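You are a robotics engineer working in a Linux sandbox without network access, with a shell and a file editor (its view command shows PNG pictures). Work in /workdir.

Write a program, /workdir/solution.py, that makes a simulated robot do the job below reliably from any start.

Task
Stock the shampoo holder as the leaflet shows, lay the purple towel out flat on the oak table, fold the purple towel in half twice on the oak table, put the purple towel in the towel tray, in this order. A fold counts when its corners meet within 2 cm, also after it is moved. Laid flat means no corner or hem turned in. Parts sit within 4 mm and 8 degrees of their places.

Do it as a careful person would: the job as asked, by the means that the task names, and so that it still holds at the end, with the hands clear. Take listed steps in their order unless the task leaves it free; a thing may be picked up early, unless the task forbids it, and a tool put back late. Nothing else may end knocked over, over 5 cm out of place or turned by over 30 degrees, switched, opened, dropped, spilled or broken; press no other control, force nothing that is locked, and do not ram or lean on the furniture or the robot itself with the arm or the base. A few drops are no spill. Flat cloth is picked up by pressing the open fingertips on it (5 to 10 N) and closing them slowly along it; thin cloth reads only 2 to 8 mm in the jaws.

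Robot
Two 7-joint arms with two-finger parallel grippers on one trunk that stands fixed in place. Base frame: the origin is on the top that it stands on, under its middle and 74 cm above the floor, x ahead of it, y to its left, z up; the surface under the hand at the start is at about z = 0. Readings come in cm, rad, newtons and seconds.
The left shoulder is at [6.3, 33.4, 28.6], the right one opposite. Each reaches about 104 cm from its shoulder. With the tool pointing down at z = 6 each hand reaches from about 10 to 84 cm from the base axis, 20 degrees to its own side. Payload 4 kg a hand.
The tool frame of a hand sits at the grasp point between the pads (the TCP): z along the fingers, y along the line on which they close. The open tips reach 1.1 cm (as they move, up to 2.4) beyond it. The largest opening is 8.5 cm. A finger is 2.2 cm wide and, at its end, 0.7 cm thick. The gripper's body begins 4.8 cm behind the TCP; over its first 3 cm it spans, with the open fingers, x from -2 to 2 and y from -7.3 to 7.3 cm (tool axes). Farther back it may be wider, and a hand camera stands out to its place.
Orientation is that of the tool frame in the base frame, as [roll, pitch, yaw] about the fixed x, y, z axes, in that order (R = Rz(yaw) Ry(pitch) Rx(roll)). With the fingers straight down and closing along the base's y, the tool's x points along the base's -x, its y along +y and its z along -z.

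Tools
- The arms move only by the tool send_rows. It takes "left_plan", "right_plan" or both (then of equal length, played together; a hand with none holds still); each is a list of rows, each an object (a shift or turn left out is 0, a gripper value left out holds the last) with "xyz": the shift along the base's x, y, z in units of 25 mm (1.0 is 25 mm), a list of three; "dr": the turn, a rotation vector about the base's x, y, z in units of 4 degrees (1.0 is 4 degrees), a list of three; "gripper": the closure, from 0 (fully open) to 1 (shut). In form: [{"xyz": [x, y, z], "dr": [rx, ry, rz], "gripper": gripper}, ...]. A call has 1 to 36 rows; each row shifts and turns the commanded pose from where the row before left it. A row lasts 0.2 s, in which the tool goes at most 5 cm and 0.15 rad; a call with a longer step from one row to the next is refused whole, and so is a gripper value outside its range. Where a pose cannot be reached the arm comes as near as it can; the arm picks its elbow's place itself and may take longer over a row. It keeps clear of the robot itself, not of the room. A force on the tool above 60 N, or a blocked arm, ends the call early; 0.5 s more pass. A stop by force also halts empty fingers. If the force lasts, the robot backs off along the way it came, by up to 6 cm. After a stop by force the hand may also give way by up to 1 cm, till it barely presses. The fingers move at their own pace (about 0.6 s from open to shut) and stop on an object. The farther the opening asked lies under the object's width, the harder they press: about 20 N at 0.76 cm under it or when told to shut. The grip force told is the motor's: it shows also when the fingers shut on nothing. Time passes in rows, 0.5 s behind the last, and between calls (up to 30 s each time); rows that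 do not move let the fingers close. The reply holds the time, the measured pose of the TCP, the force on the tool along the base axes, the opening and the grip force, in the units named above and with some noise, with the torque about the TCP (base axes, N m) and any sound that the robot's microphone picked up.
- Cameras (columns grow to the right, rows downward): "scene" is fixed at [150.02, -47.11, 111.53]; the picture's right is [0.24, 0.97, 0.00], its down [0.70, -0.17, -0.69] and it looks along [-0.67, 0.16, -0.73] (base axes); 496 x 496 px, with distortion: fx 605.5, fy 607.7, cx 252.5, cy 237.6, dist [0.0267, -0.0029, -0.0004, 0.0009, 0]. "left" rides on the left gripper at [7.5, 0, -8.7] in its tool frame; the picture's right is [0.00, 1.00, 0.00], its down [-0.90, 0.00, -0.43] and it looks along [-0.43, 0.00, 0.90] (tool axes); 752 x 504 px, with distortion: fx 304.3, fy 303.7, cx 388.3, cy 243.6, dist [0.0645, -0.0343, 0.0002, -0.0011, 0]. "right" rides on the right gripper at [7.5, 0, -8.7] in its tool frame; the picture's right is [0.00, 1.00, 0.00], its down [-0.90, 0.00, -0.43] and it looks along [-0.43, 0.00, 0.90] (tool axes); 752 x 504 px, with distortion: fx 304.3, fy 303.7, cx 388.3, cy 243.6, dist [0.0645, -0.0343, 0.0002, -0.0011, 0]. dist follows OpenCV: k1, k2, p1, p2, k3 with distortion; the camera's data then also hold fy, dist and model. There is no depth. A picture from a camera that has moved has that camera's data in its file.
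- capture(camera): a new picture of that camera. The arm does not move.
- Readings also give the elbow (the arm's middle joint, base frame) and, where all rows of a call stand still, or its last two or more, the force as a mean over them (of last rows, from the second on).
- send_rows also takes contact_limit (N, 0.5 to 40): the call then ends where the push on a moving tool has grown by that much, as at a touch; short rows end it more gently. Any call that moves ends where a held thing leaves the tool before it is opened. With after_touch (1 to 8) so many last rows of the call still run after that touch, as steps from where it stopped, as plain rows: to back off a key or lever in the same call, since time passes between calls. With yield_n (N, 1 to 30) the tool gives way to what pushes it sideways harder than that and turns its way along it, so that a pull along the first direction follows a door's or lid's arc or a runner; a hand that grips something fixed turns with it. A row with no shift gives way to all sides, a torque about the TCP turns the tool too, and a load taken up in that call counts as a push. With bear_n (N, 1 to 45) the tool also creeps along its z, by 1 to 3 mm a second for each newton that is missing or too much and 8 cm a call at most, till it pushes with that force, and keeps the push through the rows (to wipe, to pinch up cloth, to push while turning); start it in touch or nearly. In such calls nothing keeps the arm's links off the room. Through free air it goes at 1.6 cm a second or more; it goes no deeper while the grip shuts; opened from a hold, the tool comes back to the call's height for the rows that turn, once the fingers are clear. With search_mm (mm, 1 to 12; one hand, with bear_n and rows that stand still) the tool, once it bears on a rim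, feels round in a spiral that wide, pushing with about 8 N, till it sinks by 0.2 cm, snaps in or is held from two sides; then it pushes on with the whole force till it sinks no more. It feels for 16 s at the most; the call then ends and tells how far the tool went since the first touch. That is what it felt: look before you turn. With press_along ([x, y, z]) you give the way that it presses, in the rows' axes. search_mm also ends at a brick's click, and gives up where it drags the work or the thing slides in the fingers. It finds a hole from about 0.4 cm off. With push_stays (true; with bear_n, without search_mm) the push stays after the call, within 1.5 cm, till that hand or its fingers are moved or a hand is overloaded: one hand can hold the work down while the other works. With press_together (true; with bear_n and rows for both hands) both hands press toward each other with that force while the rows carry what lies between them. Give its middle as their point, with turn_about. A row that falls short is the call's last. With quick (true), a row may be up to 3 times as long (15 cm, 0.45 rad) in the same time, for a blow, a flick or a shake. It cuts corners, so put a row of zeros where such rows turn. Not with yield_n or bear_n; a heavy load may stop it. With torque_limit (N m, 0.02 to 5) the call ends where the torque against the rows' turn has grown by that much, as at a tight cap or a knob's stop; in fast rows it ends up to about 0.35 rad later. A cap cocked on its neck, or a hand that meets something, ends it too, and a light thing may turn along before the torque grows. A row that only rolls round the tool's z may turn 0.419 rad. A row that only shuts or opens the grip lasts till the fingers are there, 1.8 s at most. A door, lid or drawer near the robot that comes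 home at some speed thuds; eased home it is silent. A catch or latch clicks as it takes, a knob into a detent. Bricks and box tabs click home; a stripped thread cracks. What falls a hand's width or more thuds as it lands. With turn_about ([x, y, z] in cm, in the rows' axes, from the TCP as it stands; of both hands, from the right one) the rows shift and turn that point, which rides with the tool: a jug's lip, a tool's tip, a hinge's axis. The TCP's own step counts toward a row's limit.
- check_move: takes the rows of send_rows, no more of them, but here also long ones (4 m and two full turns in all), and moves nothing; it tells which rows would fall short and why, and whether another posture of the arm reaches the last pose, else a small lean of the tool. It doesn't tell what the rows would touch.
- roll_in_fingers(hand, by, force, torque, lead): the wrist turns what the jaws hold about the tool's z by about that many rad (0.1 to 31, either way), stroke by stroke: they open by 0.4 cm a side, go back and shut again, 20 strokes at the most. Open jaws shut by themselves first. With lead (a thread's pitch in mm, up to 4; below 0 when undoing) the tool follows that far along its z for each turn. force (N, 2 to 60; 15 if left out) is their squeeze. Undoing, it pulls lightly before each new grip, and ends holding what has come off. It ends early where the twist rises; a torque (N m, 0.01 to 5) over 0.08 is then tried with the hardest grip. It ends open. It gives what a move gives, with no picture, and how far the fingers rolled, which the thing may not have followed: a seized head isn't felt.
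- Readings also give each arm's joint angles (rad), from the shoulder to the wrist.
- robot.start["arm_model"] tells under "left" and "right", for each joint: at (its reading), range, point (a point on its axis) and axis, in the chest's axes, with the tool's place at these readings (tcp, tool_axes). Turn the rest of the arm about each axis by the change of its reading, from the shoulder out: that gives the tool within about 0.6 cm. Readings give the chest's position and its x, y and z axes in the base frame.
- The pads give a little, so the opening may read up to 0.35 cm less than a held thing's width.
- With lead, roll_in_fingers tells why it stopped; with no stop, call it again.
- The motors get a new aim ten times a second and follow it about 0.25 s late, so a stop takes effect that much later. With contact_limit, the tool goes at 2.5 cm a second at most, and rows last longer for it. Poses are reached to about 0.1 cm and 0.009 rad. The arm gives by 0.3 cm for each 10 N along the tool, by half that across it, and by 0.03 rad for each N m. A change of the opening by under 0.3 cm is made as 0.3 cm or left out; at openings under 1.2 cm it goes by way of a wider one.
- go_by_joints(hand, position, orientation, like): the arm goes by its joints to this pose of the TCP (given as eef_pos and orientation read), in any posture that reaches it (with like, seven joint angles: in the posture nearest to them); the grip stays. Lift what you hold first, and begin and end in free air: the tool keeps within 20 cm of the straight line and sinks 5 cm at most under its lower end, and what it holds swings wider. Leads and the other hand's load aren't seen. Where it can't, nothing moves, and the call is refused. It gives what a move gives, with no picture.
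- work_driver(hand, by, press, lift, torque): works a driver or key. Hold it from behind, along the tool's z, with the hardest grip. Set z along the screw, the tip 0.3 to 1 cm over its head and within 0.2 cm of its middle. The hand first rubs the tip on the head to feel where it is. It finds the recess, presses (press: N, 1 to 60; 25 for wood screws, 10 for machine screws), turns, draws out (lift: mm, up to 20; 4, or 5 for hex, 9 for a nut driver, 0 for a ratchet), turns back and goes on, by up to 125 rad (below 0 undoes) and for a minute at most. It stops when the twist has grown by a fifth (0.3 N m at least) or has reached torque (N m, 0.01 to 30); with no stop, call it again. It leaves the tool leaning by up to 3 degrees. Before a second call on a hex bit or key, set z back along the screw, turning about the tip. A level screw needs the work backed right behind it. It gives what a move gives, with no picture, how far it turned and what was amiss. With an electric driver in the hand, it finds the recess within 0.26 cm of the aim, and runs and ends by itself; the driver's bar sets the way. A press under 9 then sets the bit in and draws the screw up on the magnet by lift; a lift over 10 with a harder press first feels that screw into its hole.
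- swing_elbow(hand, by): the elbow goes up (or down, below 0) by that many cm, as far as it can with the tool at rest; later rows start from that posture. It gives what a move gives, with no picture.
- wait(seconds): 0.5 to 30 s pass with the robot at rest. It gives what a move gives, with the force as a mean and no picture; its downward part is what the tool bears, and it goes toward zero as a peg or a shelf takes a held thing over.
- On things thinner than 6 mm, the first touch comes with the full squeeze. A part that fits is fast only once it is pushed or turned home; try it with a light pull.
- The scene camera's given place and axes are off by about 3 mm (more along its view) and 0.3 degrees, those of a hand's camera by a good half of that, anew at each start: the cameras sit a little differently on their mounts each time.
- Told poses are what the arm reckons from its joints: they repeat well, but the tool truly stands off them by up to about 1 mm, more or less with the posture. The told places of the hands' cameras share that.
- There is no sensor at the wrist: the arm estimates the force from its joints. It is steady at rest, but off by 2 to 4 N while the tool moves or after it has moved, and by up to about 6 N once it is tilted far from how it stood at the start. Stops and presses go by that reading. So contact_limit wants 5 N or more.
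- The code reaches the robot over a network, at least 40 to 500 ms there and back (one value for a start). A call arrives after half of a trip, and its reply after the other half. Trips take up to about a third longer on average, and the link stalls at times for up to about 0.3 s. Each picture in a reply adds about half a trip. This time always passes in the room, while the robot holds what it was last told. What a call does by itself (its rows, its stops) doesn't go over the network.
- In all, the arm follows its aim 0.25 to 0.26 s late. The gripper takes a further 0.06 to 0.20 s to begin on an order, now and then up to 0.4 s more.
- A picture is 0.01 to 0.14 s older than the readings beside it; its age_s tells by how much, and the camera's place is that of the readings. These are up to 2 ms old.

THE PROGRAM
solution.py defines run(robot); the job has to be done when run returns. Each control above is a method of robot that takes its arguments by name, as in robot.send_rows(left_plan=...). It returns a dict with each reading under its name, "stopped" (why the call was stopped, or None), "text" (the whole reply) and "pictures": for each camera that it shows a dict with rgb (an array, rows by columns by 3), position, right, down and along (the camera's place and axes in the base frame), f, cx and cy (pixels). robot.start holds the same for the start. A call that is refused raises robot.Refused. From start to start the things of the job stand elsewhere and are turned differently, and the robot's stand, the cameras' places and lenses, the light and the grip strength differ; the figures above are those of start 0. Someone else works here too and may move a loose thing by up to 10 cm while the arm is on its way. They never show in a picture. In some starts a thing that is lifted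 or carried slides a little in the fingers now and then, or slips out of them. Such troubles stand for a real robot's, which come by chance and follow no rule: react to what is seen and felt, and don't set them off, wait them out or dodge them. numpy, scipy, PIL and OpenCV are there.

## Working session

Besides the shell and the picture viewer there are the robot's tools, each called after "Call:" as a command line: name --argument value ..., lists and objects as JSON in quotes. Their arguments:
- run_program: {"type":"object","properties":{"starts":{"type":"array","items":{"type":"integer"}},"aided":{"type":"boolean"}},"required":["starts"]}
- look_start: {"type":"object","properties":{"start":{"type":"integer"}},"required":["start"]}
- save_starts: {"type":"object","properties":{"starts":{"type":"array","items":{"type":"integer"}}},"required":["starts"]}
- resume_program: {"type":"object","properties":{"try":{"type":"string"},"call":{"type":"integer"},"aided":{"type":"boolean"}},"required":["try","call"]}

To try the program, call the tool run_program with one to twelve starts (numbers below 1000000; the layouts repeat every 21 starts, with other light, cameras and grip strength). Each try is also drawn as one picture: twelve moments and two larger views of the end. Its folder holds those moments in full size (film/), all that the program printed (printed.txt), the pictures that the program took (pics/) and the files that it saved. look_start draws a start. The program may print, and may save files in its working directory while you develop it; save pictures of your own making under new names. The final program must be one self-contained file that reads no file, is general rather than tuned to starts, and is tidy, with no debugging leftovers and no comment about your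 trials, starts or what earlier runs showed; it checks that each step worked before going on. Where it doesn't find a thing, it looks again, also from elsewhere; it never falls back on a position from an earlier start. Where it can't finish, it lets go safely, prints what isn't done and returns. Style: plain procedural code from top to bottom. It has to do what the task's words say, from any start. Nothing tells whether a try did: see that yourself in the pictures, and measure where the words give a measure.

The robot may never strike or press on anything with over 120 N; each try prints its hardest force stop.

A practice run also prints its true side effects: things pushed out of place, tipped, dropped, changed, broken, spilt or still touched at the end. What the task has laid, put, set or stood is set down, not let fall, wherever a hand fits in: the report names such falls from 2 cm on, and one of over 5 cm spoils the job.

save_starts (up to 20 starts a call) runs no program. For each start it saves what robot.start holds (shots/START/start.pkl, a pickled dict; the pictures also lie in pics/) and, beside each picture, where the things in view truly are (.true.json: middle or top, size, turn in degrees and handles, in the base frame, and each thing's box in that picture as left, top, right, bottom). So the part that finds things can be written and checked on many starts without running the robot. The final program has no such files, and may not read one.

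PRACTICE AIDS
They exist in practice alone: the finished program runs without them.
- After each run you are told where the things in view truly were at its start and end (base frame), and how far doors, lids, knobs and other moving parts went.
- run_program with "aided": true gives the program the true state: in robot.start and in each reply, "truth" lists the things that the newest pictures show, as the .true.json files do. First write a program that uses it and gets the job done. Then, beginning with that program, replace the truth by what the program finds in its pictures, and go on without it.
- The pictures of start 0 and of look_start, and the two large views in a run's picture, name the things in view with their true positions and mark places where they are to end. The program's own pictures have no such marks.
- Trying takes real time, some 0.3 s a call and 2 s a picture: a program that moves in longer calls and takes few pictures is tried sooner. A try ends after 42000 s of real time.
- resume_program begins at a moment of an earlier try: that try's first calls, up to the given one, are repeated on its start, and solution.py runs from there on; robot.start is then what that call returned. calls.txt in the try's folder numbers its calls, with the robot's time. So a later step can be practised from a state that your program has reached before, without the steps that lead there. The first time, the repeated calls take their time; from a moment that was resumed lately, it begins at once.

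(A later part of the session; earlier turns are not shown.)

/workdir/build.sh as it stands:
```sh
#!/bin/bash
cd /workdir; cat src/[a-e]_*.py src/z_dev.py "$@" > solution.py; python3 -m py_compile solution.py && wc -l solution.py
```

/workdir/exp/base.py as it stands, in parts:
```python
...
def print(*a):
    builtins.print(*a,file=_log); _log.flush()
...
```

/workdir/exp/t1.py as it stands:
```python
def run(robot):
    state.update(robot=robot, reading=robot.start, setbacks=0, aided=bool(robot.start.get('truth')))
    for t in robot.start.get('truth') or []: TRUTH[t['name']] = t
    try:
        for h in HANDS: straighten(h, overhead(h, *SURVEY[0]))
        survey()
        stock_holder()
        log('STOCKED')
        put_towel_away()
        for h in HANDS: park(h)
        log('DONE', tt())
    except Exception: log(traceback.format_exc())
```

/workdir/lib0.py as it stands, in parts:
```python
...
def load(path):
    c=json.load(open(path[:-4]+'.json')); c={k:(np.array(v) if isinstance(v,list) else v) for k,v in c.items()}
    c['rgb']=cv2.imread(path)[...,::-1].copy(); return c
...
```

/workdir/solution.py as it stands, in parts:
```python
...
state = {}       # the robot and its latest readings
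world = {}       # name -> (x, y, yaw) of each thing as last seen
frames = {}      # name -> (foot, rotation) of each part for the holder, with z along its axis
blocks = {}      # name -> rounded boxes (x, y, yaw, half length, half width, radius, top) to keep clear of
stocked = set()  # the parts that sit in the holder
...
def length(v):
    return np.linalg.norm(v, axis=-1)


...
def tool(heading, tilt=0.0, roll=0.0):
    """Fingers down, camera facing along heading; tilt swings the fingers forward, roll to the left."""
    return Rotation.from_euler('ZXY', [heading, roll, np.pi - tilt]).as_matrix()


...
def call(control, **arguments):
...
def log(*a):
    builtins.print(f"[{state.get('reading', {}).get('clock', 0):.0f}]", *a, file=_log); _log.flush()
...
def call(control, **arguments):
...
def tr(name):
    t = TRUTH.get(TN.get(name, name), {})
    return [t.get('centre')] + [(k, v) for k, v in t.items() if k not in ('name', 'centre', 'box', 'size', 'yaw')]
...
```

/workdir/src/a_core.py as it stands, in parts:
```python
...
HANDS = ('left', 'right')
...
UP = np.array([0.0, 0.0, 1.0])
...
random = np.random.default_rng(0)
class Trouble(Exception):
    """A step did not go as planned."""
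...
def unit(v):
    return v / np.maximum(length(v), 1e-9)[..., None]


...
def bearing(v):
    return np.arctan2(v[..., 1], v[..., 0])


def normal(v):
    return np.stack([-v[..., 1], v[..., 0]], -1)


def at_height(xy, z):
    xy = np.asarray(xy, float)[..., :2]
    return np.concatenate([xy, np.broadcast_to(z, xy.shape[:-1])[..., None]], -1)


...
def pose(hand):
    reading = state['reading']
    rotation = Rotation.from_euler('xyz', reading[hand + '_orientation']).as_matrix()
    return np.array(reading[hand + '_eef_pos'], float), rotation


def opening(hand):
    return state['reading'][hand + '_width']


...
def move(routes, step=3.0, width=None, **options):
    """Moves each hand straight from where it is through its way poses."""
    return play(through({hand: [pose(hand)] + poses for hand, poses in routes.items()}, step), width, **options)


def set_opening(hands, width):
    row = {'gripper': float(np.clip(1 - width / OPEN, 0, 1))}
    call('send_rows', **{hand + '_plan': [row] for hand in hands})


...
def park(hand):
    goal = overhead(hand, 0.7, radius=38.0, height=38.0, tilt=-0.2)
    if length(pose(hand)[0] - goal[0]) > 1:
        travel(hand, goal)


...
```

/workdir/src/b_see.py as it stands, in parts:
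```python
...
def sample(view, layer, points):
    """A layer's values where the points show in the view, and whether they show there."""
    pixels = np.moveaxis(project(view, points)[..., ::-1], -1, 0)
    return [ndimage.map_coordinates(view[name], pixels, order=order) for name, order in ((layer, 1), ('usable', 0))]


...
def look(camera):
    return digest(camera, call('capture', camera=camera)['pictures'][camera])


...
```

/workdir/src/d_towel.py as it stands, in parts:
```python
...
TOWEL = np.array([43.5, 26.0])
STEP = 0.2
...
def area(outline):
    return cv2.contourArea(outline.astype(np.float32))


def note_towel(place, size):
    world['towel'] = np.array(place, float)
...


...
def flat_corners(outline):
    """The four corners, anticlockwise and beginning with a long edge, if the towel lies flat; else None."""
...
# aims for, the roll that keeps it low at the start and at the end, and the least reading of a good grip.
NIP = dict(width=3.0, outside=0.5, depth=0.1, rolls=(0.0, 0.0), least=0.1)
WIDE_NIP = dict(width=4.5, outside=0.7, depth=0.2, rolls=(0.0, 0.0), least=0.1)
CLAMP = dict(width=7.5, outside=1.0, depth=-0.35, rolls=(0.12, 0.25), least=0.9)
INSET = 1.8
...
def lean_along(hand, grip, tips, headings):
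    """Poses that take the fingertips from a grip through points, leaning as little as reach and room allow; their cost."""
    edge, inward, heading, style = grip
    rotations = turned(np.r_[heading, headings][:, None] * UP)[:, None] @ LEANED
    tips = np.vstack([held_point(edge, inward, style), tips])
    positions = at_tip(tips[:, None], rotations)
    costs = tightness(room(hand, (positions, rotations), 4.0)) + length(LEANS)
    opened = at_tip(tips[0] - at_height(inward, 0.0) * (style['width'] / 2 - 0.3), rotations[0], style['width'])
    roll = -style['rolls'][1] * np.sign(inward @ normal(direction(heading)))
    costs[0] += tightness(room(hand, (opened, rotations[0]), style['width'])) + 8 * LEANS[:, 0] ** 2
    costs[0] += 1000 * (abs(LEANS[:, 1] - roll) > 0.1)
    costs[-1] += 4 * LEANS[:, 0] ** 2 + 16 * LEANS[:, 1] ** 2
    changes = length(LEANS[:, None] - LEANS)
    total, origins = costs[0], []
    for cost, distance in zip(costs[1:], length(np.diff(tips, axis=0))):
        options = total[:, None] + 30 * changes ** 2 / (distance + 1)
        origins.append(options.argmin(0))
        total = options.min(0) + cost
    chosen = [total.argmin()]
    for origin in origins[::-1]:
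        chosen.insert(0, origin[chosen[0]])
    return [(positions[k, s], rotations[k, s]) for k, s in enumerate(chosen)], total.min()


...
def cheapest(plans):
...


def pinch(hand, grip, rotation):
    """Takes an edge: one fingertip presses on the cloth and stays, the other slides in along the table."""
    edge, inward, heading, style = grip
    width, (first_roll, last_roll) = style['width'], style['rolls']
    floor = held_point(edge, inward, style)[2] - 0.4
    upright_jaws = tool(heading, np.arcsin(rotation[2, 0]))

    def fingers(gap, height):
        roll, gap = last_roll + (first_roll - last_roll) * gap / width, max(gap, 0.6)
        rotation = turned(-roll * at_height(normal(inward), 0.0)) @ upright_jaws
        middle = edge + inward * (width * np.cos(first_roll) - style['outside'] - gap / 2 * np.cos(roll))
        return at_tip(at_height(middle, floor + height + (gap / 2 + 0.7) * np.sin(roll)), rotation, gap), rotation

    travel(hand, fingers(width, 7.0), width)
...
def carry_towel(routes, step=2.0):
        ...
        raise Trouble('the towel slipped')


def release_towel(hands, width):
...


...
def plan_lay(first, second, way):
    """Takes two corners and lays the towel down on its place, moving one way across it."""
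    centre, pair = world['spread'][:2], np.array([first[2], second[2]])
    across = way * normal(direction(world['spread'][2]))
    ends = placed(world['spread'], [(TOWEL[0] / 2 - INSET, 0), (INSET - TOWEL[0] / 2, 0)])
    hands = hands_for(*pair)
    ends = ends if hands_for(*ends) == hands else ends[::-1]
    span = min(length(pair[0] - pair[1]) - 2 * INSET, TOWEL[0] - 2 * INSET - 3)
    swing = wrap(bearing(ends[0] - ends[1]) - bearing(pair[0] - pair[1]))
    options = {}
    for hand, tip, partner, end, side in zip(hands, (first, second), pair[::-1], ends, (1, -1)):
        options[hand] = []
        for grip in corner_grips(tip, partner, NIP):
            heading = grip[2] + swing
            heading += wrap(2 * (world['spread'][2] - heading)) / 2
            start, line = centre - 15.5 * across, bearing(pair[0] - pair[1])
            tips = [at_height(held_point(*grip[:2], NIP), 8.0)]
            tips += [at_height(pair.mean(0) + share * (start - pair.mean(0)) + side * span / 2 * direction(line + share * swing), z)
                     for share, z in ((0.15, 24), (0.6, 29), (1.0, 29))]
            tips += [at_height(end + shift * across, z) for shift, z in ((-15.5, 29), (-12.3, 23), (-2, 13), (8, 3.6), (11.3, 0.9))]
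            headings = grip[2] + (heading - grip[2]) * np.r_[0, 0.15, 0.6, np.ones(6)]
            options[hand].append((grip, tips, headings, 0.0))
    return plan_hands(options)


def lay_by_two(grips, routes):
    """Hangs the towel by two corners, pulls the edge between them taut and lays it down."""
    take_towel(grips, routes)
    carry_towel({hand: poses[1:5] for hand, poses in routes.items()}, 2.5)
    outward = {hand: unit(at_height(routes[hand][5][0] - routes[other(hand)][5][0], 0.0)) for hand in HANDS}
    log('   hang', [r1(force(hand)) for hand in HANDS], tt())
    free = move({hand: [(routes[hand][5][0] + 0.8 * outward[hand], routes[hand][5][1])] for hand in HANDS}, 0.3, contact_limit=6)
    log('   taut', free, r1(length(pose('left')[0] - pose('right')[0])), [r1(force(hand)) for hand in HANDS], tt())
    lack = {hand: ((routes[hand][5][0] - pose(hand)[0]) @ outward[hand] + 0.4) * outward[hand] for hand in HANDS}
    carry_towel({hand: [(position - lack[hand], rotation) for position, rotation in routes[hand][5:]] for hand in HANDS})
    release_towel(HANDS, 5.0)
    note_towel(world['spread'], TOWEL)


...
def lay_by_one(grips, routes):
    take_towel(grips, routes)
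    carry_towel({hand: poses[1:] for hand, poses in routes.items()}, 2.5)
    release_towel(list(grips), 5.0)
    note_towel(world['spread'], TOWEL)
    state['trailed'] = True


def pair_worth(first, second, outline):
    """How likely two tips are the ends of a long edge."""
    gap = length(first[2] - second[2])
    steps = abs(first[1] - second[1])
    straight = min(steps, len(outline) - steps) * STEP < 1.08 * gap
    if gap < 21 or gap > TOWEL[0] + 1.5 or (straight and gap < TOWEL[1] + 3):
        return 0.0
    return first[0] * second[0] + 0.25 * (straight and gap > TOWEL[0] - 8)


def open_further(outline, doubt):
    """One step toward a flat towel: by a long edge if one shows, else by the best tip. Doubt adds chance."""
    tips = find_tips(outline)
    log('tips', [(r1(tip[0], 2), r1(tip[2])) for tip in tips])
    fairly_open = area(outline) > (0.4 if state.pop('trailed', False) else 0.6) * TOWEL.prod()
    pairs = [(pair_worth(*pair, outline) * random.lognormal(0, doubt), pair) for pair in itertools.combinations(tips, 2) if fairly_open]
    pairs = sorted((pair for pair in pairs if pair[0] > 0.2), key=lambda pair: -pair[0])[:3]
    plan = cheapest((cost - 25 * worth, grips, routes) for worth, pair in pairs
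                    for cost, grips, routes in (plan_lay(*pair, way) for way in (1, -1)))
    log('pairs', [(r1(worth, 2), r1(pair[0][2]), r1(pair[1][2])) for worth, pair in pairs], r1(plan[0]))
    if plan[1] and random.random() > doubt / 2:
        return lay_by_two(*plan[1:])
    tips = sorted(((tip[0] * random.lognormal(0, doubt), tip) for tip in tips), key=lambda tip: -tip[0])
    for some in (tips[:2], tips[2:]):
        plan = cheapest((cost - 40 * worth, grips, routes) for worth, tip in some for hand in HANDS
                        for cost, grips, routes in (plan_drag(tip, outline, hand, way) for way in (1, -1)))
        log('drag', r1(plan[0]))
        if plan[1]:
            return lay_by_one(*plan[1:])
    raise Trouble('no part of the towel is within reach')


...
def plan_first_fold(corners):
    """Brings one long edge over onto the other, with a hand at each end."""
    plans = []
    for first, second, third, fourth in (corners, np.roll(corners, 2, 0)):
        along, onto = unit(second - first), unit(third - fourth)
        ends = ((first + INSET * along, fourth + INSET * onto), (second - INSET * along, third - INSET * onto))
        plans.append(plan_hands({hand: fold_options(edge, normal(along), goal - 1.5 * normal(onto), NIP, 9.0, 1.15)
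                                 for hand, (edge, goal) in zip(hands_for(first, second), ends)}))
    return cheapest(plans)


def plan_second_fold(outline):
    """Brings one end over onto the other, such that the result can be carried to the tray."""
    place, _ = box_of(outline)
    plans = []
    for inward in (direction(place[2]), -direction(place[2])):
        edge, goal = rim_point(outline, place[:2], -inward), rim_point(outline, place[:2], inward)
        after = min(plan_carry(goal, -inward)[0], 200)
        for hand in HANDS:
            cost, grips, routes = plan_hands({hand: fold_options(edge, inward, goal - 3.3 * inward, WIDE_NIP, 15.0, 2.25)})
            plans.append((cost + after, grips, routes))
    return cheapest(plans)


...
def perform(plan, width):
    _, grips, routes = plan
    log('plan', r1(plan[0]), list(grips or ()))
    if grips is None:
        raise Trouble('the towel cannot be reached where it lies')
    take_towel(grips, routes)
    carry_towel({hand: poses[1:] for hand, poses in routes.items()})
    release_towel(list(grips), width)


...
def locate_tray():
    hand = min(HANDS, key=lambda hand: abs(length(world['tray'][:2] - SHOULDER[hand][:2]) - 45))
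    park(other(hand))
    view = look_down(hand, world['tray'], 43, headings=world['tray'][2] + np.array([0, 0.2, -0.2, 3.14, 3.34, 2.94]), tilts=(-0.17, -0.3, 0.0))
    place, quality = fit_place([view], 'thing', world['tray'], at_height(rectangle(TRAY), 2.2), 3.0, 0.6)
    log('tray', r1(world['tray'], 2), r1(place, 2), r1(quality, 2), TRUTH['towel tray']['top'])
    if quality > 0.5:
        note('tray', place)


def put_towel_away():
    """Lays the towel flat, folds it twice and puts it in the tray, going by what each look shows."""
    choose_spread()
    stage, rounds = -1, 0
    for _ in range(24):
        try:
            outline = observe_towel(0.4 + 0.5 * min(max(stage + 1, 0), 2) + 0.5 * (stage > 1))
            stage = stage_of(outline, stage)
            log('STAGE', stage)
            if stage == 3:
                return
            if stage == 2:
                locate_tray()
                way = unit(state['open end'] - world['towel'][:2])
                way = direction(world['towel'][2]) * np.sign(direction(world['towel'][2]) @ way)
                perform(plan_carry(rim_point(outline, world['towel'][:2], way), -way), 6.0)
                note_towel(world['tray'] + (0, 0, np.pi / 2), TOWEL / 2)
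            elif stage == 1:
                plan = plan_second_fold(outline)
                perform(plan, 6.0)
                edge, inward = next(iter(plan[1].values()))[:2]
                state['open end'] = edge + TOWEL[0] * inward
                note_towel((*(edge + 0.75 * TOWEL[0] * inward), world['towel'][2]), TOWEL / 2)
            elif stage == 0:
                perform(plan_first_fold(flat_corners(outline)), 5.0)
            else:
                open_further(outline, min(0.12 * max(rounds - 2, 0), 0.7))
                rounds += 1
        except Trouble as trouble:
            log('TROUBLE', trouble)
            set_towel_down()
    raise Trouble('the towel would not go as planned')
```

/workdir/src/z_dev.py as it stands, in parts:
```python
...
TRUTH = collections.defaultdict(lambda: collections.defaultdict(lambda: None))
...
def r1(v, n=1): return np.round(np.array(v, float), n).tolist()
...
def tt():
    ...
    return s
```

```bash
cd /workdir && python3 - <<'E'
s=open('src/d_towel.py').read()
s=s.replace("roll = -style['rolls'][1] * np.sign(","roll = style['rolls'][1] * np.sign(")
s=s.replace("upright_jaws = tool(heading, np.arcsin(rotation[2, 0]))","upright_jaws = tool(heading, np.arctan2(-rotation[2, 0], -rotation[2, 2]))")
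s=s.replace("TRUTH['towel tray']['top']","tr('towel tray')")
old=s[s.index("def pair_worth"):s.index("def open_further")]
s=s.replace(old,'''def pair_worth(first, second, outline):
    """How much it promises to hang the towel by two tips: most for the ends of a long edge, then for any far apart."""
    gap, steps = length(first[2] - second[2]), abs(first[1] - second[1])
    straight = min(steps, len(outline) - steps) * STEP < 1.08 * gap
    if gap < TOWEL[1] + 4:
        return 0.0
    corners = first[0] * second[0] * (0.3 if gap > TOWEL[0] + 1.5 else 1.3 if straight and gap > TOWEL[0] - 8 else 1.0)
    return corners + 0.15 * gap / TOWEL[0]


''')
open('src/d_towel.py','w').write(s)
E
cat > res.py <<'E'
# res.py RUN TIME main.py : builds solution.py with the program state of the last shot before TIME; prints the call to resume at
import sys,re,glob,pickle,base64,os
run,t=sys.argv[1],float(sys.argv[2]); d=glob.glob(f'runs/{run}*')[0]
for l in open(d+'/log.txt'):
    m=re.match(r'\[(\d+)\]\s+shot (\d+) \w+ call (\d+)',l)
    if m and int(m[1])<=t: n,c=int(m[2]),int(m[3])
s=pickle.load(open(f'{d}/shot{n:03d}.pkl','rb'))
blob=base64.b64encode(pickle.dumps({k:s[k] for k in ('state','world','blocks','frames','stocked')})).decode()
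open('/tmp/res_head.py','w').write(f'''
def restore(robot):
    import base64
    s = pickle.loads(base64.b64decode({blob!r}))
    state.update(s['state']); world.update(s['world']); blocks.update(s['blocks']); frames.update(s['frames']); stocked.update(s['stocked'])
    state.update(robot=robot, reading=robot.start, aided=True)
    call('wait', seconds=0.5)
''')
os.system('./build.sh /tmp/res_head.py '+' '.join(sys.argv[3:]))
calls=open(d+'/calls.txt').read().split('\n')
print('own count',c,'shot',n); print('\n'.join(l[:100] for l in calls if re.match(r'\s*(\d+)',l) and abs(float(re.search(r'([\d.]+) s',l)[1])-t)<2))
E
head -5 runs/024_start74/calls.txt; grep -n "call 2[23][0-9]" runs/024_start74/log.txt | head; sed -n 215,232p runs/024_start74/calls.txt
```

```text
1 1.3 s send_rows
2 9.4 s go_by_joints
3 11.0 s send_rows
4 18.7 s go_by_joints
5 19.6 s send_rows
159:[427]    shot 56 left call 221
165:[435]    shot 57 right call 225
169:[450]    shot 58 left call 233
175:[457]    shot 59 right call 237
215 415.2 s check_move
216 416.8 s send_rows
217 418.9 s send_rows
218 423.2 s send_rows
219 424.4 s send_rows
220 427.3 s send_rows
221 427.6 s capture
222 428.1 s check_move
223 433.2 s send_rows
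224 434.7 s send_rows
225 434.9 s capture
226 436.1 s send_rows
227 439.2 s send_rows
228 442.0 s send_rows
229 443.3 s send_rows
230 447.7 s send_rows
231 448.8 s send_rows
232 450.2 s send_rows
```

```bash
cd /workdir && cat > exp/p1.py <<'E'
def own():
    call('check_move', left_plan=[{}]); return np.array(TRUTH['purple towel']['own_corners'])
def run(robot):
    restore(robot)
    try:
        park('left')
        S = [dict(width=w, outside=o, depth=d, rolls=r, least=0.0) for w, o, d, r in [
            (3, 0.5, 0.1, (0, 0)), (4, 0.6, 0.1, (0, 0)), (3, 0.5, -0.15, (0.06, 0.1)), (4, 0.6, -0.15, (0.05, 0.1)), (3, 0.5, 0.1, (0, 0)), (4, 0.6, -0.1, (0, 0)),
            (4, 0.6, 0.1, (0, 0)), (4, 0.6, -0.15, (0.05, 0.1)), (3, 0.5, -0.15, (0.06, 0.1)), (4, 0.6, -0.25, (0.08, 0.15))]]
        for style in S:
            C = own(); along = unit((C[1] - C[2])[:2]); inward = -normal(along)
            edge = C[2, :2] + INSET * along
            heading = bearing(along) + np.pi
            log('=====', style, C[2].tolist())
            try: pinch('right', (edge, inward, heading, style), tool(heading))
            except Trouble as t: log('TROUBLE', t)
            P, R = pose('right'); log('   rel0', r1(own()[2] - P))
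            move({'right': [(P + at_height(inward, 7.0), R)]}); log('   up', opening('right'), r1(own()[2] - pose('right')[0])); look('right')
            move({'right': [(P, R)]}); set_opening(['right'], 5.0); move({'right': [(P + 8 * UP, R)]})
    except Exception: log(traceback.format_exc())
E
python3 res.py 024_start74 428 exp/p1.py
```

```text
1686 solution.py
own count 221 shot 56
220 427.3 s send_rows
221 427.6 s capture
222 428.1 s check_move
```

Call:
resume_program --try "024_start74" --call 221 --aided true

```text
start 74: the program ran to its end; ended at 591 s after 133 calls; force stops 0; side effects: none; picture: runs/025_start74/film.png
truly, at the start (base frame, cm): shampoo holder middle [59.5, -30.3, 1.5], turned -149.0 degrees; small shampoo bottle middle [66.3, -5.4, 5.8], turned -154.0 degrees; small rinse bottle middle [53.6, -2.2, 5.8], turned 33.0 degrees; scalp tonic bottle middle [77.1, -24.8, 5.8], turned -65.0 degrees; small mask tub middle [76.9, -13.8, 2.1], turned -24.0 degrees; scalp brush middle [78.8, -37.5, 2.4], turned 57.0 degrees; purple towel middle [60.2, 8.9, 2.1], its own corners [[63.6, 9.1, 0.3], [66.8, 1.3, 3.3], [64.2, 0.2, 4.4], [43.1, 13.9, 0.8]], 30% lying open; oak table top [49.8, 9.0, 0.0], turned 90.0 degrees; towel tray top [68.0, 45.5, 0.5], turned 90.0 degrees; shampoo holder leaflet middle [26.8, -11.4, 13.3], turned 93.0 degrees
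truly, at the end (base frame, cm): shampoo holder middle [59.4, -30.3, 1.5], turned -149.0 degrees; small shampoo bottle middle [66.3, -30.3, 6.6], turned 175.0 degrees; small rinse bottle middle [61.3, -33.3, 6.6], turned 62.0 degrees; scalp tonic bottle middle [56.2, -36.4, 6.6], turned -5.0 degrees; small mask tub middle [61.2, -25.8, 2.9], turned -159.0 degrees; scalp brush middle [54.5, -29.9, 3.2], turned -4.0 degrees; purple towel middle [55.4, 9.3, 0.8], its own corners [[52.0, 23.4, 0.9], [54.2, 31.8, 0.6], [36.9, 2.9, 0.3], [55.0, -14.7, 0.6]], 64% lying open; oak table top [49.8, 9.0, 0.0], turned 90.0 degrees; towel tray top [68.0, 45.5, 0.5], turned 90.0 degrees; shampoo holder leaflet middle [26.8, -11.4, 13.3], turned 93.0 degrees
```

```bash
cd /workdir; grep -v shot runs/025*/log.txt | cut -c1-170
```

```text
[433] ===== {'width': 3, 'outside': 0.5, 'depth': 0.1, 'rolls': (0, 0), 'least': 0.0} [44.2, -6.5, 0.3]
[438] pinch right [44.7, -4.8] [0.96, -0.28] tilt -0.0 shift -0.1 1.0
[446]    shut True 0.1 0.32 [0.0, -0.3, -0.9]
[446]    rel0 [-0.5, -1.5, -2.8]
[447]    up 0.32 [-0.5, -1.6, -2.9]
[452] ===== {'width': 4, 'outside': 0.6, 'depth': 0.1, 'rolls': (0, 0), 'least': 0.0} [43.7, -6.7, 0.3]
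[454] pinch right [44.2, -5.0] [0.96, -0.28] tilt -0.0 shift -0.4 1.0
[461]    shut True 0.1 0.44 [0.1, -1.6, -1.0]
[461]    rel0 [-0.6, -1.4, -2.5]
[462]    up 0.44 [-0.5, -1.4, -2.4]
[468] ===== {'width': 3, 'outside': 0.5, 'depth': -0.15, 'rolls': (0.06, 0.1), 'least': 0.0} [43.2, -7.1, 0.3]
[469] pinch right [43.7, -5.4] [0.96, -0.28] tilt -0.0 shift -0.4 1.0
[476]    shut True -0.15 0.32 [0.2, -1.5, -0.3]
[476]    rel0 [-0.2, -1.0, -1.6]
[478]    up 0.32 [-0.1, -1.1, -1.6]
[483] ===== {'width': 4, 'outside': 0.6, 'depth': -0.15, 'rolls': (0.05, 0.1), 'least': 0.0} [40.7, -4.6, 0.3]
[484] pinch right [41.3, -2.9] [0.94, -0.35] tilt -0.0 shift 0.05 1.0
[491]    shut True -0.15 0.44 [1.2, -0.9, -0.6]
[491]    rel0 [-0.6, -1.8, -2.3]
[493]    up 0.44 [-0.6, -1.8, -2.3]
[498] ===== {'width': 3, 'outside': 0.5, 'depth': 0.1, 'rolls': (0, 0), 'least': 0.0} [40.3, -4.2, 0.3]
[500] pinch right [40.9, -2.5] [0.93, -0.36] tilt -0.0 shift 0.1 1.0
[506]    shut True 0.1 0.32 [-0.7, -1.5, -0.6]
[506]    rel0 [-1.8, -0.6, -3.1]
[508]    up 0.32 [-3.1, 1.3, -3.7]
[513] ===== {'width': 4, 'outside': 0.6, 'depth': -0.1, 'rolls': (0, 0), 'least': 0.0} [37.6, -1.6, 0.3]
[515] pinch right [38.4, 0.0] [0.9, -0.45] tilt -0.0 shift 0.55 1.0
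[522]    shut True -0.1 0.4 [0.0, -1.0, -0.4]
[522]    rel0 [-1.0, -1.5, -2.3]
[524]    up 0.4 [-0.9, -1.4, -2.4]
[529] ===== {'width': 4, 'outside': 0.6, 'depth': 0.1, 'rolls': (0, 0), 'least': 0.0} [37.6, -0.4, 0.3]
[531] pinch right [38.4, 1.2] [0.89, -0.46] tilt -0.0 shift 0.5 1.0
[537]    shut True 0.1 0.4 [-0.5, -1.2, -2.0]
[537]    rel0 [-0.9, -1.4, -2.4]
[539]    up 0.4 [-0.9, -1.4, -2.5]
[544] ===== {'width': 4, 'outside': 0.6, 'depth': -0.15, 'rolls': (0.05, 0.1), 'least': 0.0} [37.2, 0.9, 0.3]
[546] pinch right [38.1, 2.5] [0.88, -0.48] tilt -0.0 shift 0.35 1.0
[553]    shut True -0.15 0.44 [0.7, -1.3, -1.0]
[553]    rel0 [-0.7, -1.5, -2.1]
[555]    up 0.4 [-0.8, -1.6, -2.2]
[560] ===== {'width': 3, 'outside': 0.5, 'depth': -0.15, 'rolls': (0.06, 0.1), 'least': 0.0} [36.8, 2.2, 0.3]
[561] pinch right [37.7, 3.8] [0.86, -0.51] tilt -0.0 shift 0.4 1.0
[568]    shut True -0.15 0.52 [0.1, 0.0, 2.6]
[568]    rel0 [-1.0, -1.6, -2.4]
[570]    up 0.36 [-0.9, -1.6, -2.4]
[574] ===== {'width': 4, 'outside': 0.6, 'depth': -0.25, 'rolls': (0.08, 0.15), 'least': 0.0} [36.6, 2.8, 0.3]
[576] pinch right [37.5, 4.3] [0.85, -0.52] tilt -0.0 shift 0.5 1.0
[583]    shut True -0.25 0.4 [0.6, -0.2, -0.6]
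[583]    rel0 [-0.6, -1.4, -2.2]
[585]    up 0.4 [-0.6, -1.4, -2.2]
```

```bash
cd /workdir && python3 - <<'E'
s=open('src/d_towel.py').read()
s=s.replace("NIP = dict(width=3.0, outside=0.5, depth=0.1, rolls=(0.0, 0.0), least=0.1)","NIP = dict(width=4.0, outside=0.5, depth=-0.1, rolls=(0.04, 0.08), least=0.1)")
s=s.replace("WIDE_NIP = dict(width=4.5, outside=0.7, depth=0.2, rolls=(0.0, 0.0), least=0.1)","WIDE_NIP = dict(width=5.0, outside=0.9, depth=-0.3, rolls=(0.12, 0.22), least=0.35)")
s=s.replace("goal - 1.5 * normal(onto), NIP","goal - 2.5 * normal(onto), NIP")
s=s.replace("goal - 3.3 * inward, WIDE_NIP","goal - 3.6 * inward, WIDE_NIP")
s=s.replace("(8, 3.6), (11.3, 0.9))","(7.2, 3.6), (10.4, 0.9))").replace("((-15.5, 29), (-12.3, 23), (-2, 13),","((-15.5, 29), (-12.3, 22.3), (-2.3, 12.6),")
old=s[s.index("    fairly_open = area"):s.index("    plan = cheapest((cost - 25 * worth")]
s=s.replace(old,"""    share = area(outline) / TOWEL.prod()
    pairs = []
    for pair in itertools.combinations(tips, 2) if share > (0.4 if len(state['lays']) < 3 else 0.8) else ():
        again = share < 0.8 and any(all(length(held - tip[2]).min() < 7 for tip in pair) for held in state['lays'])
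        pairs.append((pair_worth(*pair, outline) * random.lognormal(0, doubt) * (0.4 if again else 1.0), pair))
    pairs = sorted((pair for pair in pairs if pair[0] > 0.1), key=lambda pair: -pair[0])[:4]
""")
s=s.replace("""    release_towel(HANDS, 5.0)
    note_towel(world['spread'], TOWEL)
""","""    state['lays'].append(np.array([pose(hand)[0][:2] for hand in HANDS]))
    release_towel(HANDS, 5.5)
    note_towel(world['spread'], TOWEL)
""")
s=s.replace("""    release_towel(list(grips), 5.0)
    note_towel(world['spread'], TOWEL)
    state['trailed'] = True
""","""    release_towel(list(grips), 5.5)
    note_towel(world['spread'], TOWEL)
    state['lays'] = []
""")
s=s.replace("""    carry_towel({hand: poses[1:] for hand, poses in routes.items()})
    release_towel(list(grips), width)
""","""    carry_towel({hand: poses[1:3] for hand, poses in routes.items()})
    for hand, (edge, inward, _, _) in grips.items():
        strip = edge + np.array([(across * inward + along * normal(inward)) for across in (0.7, 1.2, 1.7) for along in (-1, 0, 1)])
        purple, seen = sample(look(hand), 'purple', at_height(strip, 0.4))
        log('   left behind', r1((purple * seen).mean(), 2), r1(seen.mean(), 2), opening(hand), tt())
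        if (purple * seen).mean() > 0.5:
            carry_towel({hand: [poses[1], (poses[0][0] + 0.8 * UP, poses[0][1])] for hand, poses in routes.items()})
            release_towel(list(grips), width)
            raise Trouble('a layer was left behind')
    carry_towel({hand: poses[3:] for hand, poses in routes.items()})
    release_towel(list(grips), width)
""")
s=s.replace("""    stage, rounds = -1, 0
""","""    stage, rounds, state['lays'] = -1, 0, []
""")
s=s.replace("""            if stage == 3:
                return
""","""            if stage == 3:
                return
            if stage >= 0:
                state['lays'] = [world['towel'][None, :2]] * 3
""")
s=s.replace("perform(plan_first_fold(flat_corners(outline)), 5.0)","perform(plan_first_fold(flat_corners(outline)), 5.5)")
s=s.replace("for _ in range(24):\n        try:\n            outline = observe","for _ in range(13):\n        try:\n            outline = observe")
open('src/d_towel.py','w').write(s)
E
./build.sh exp/t1.py
```

```text
1686 solution.py
```

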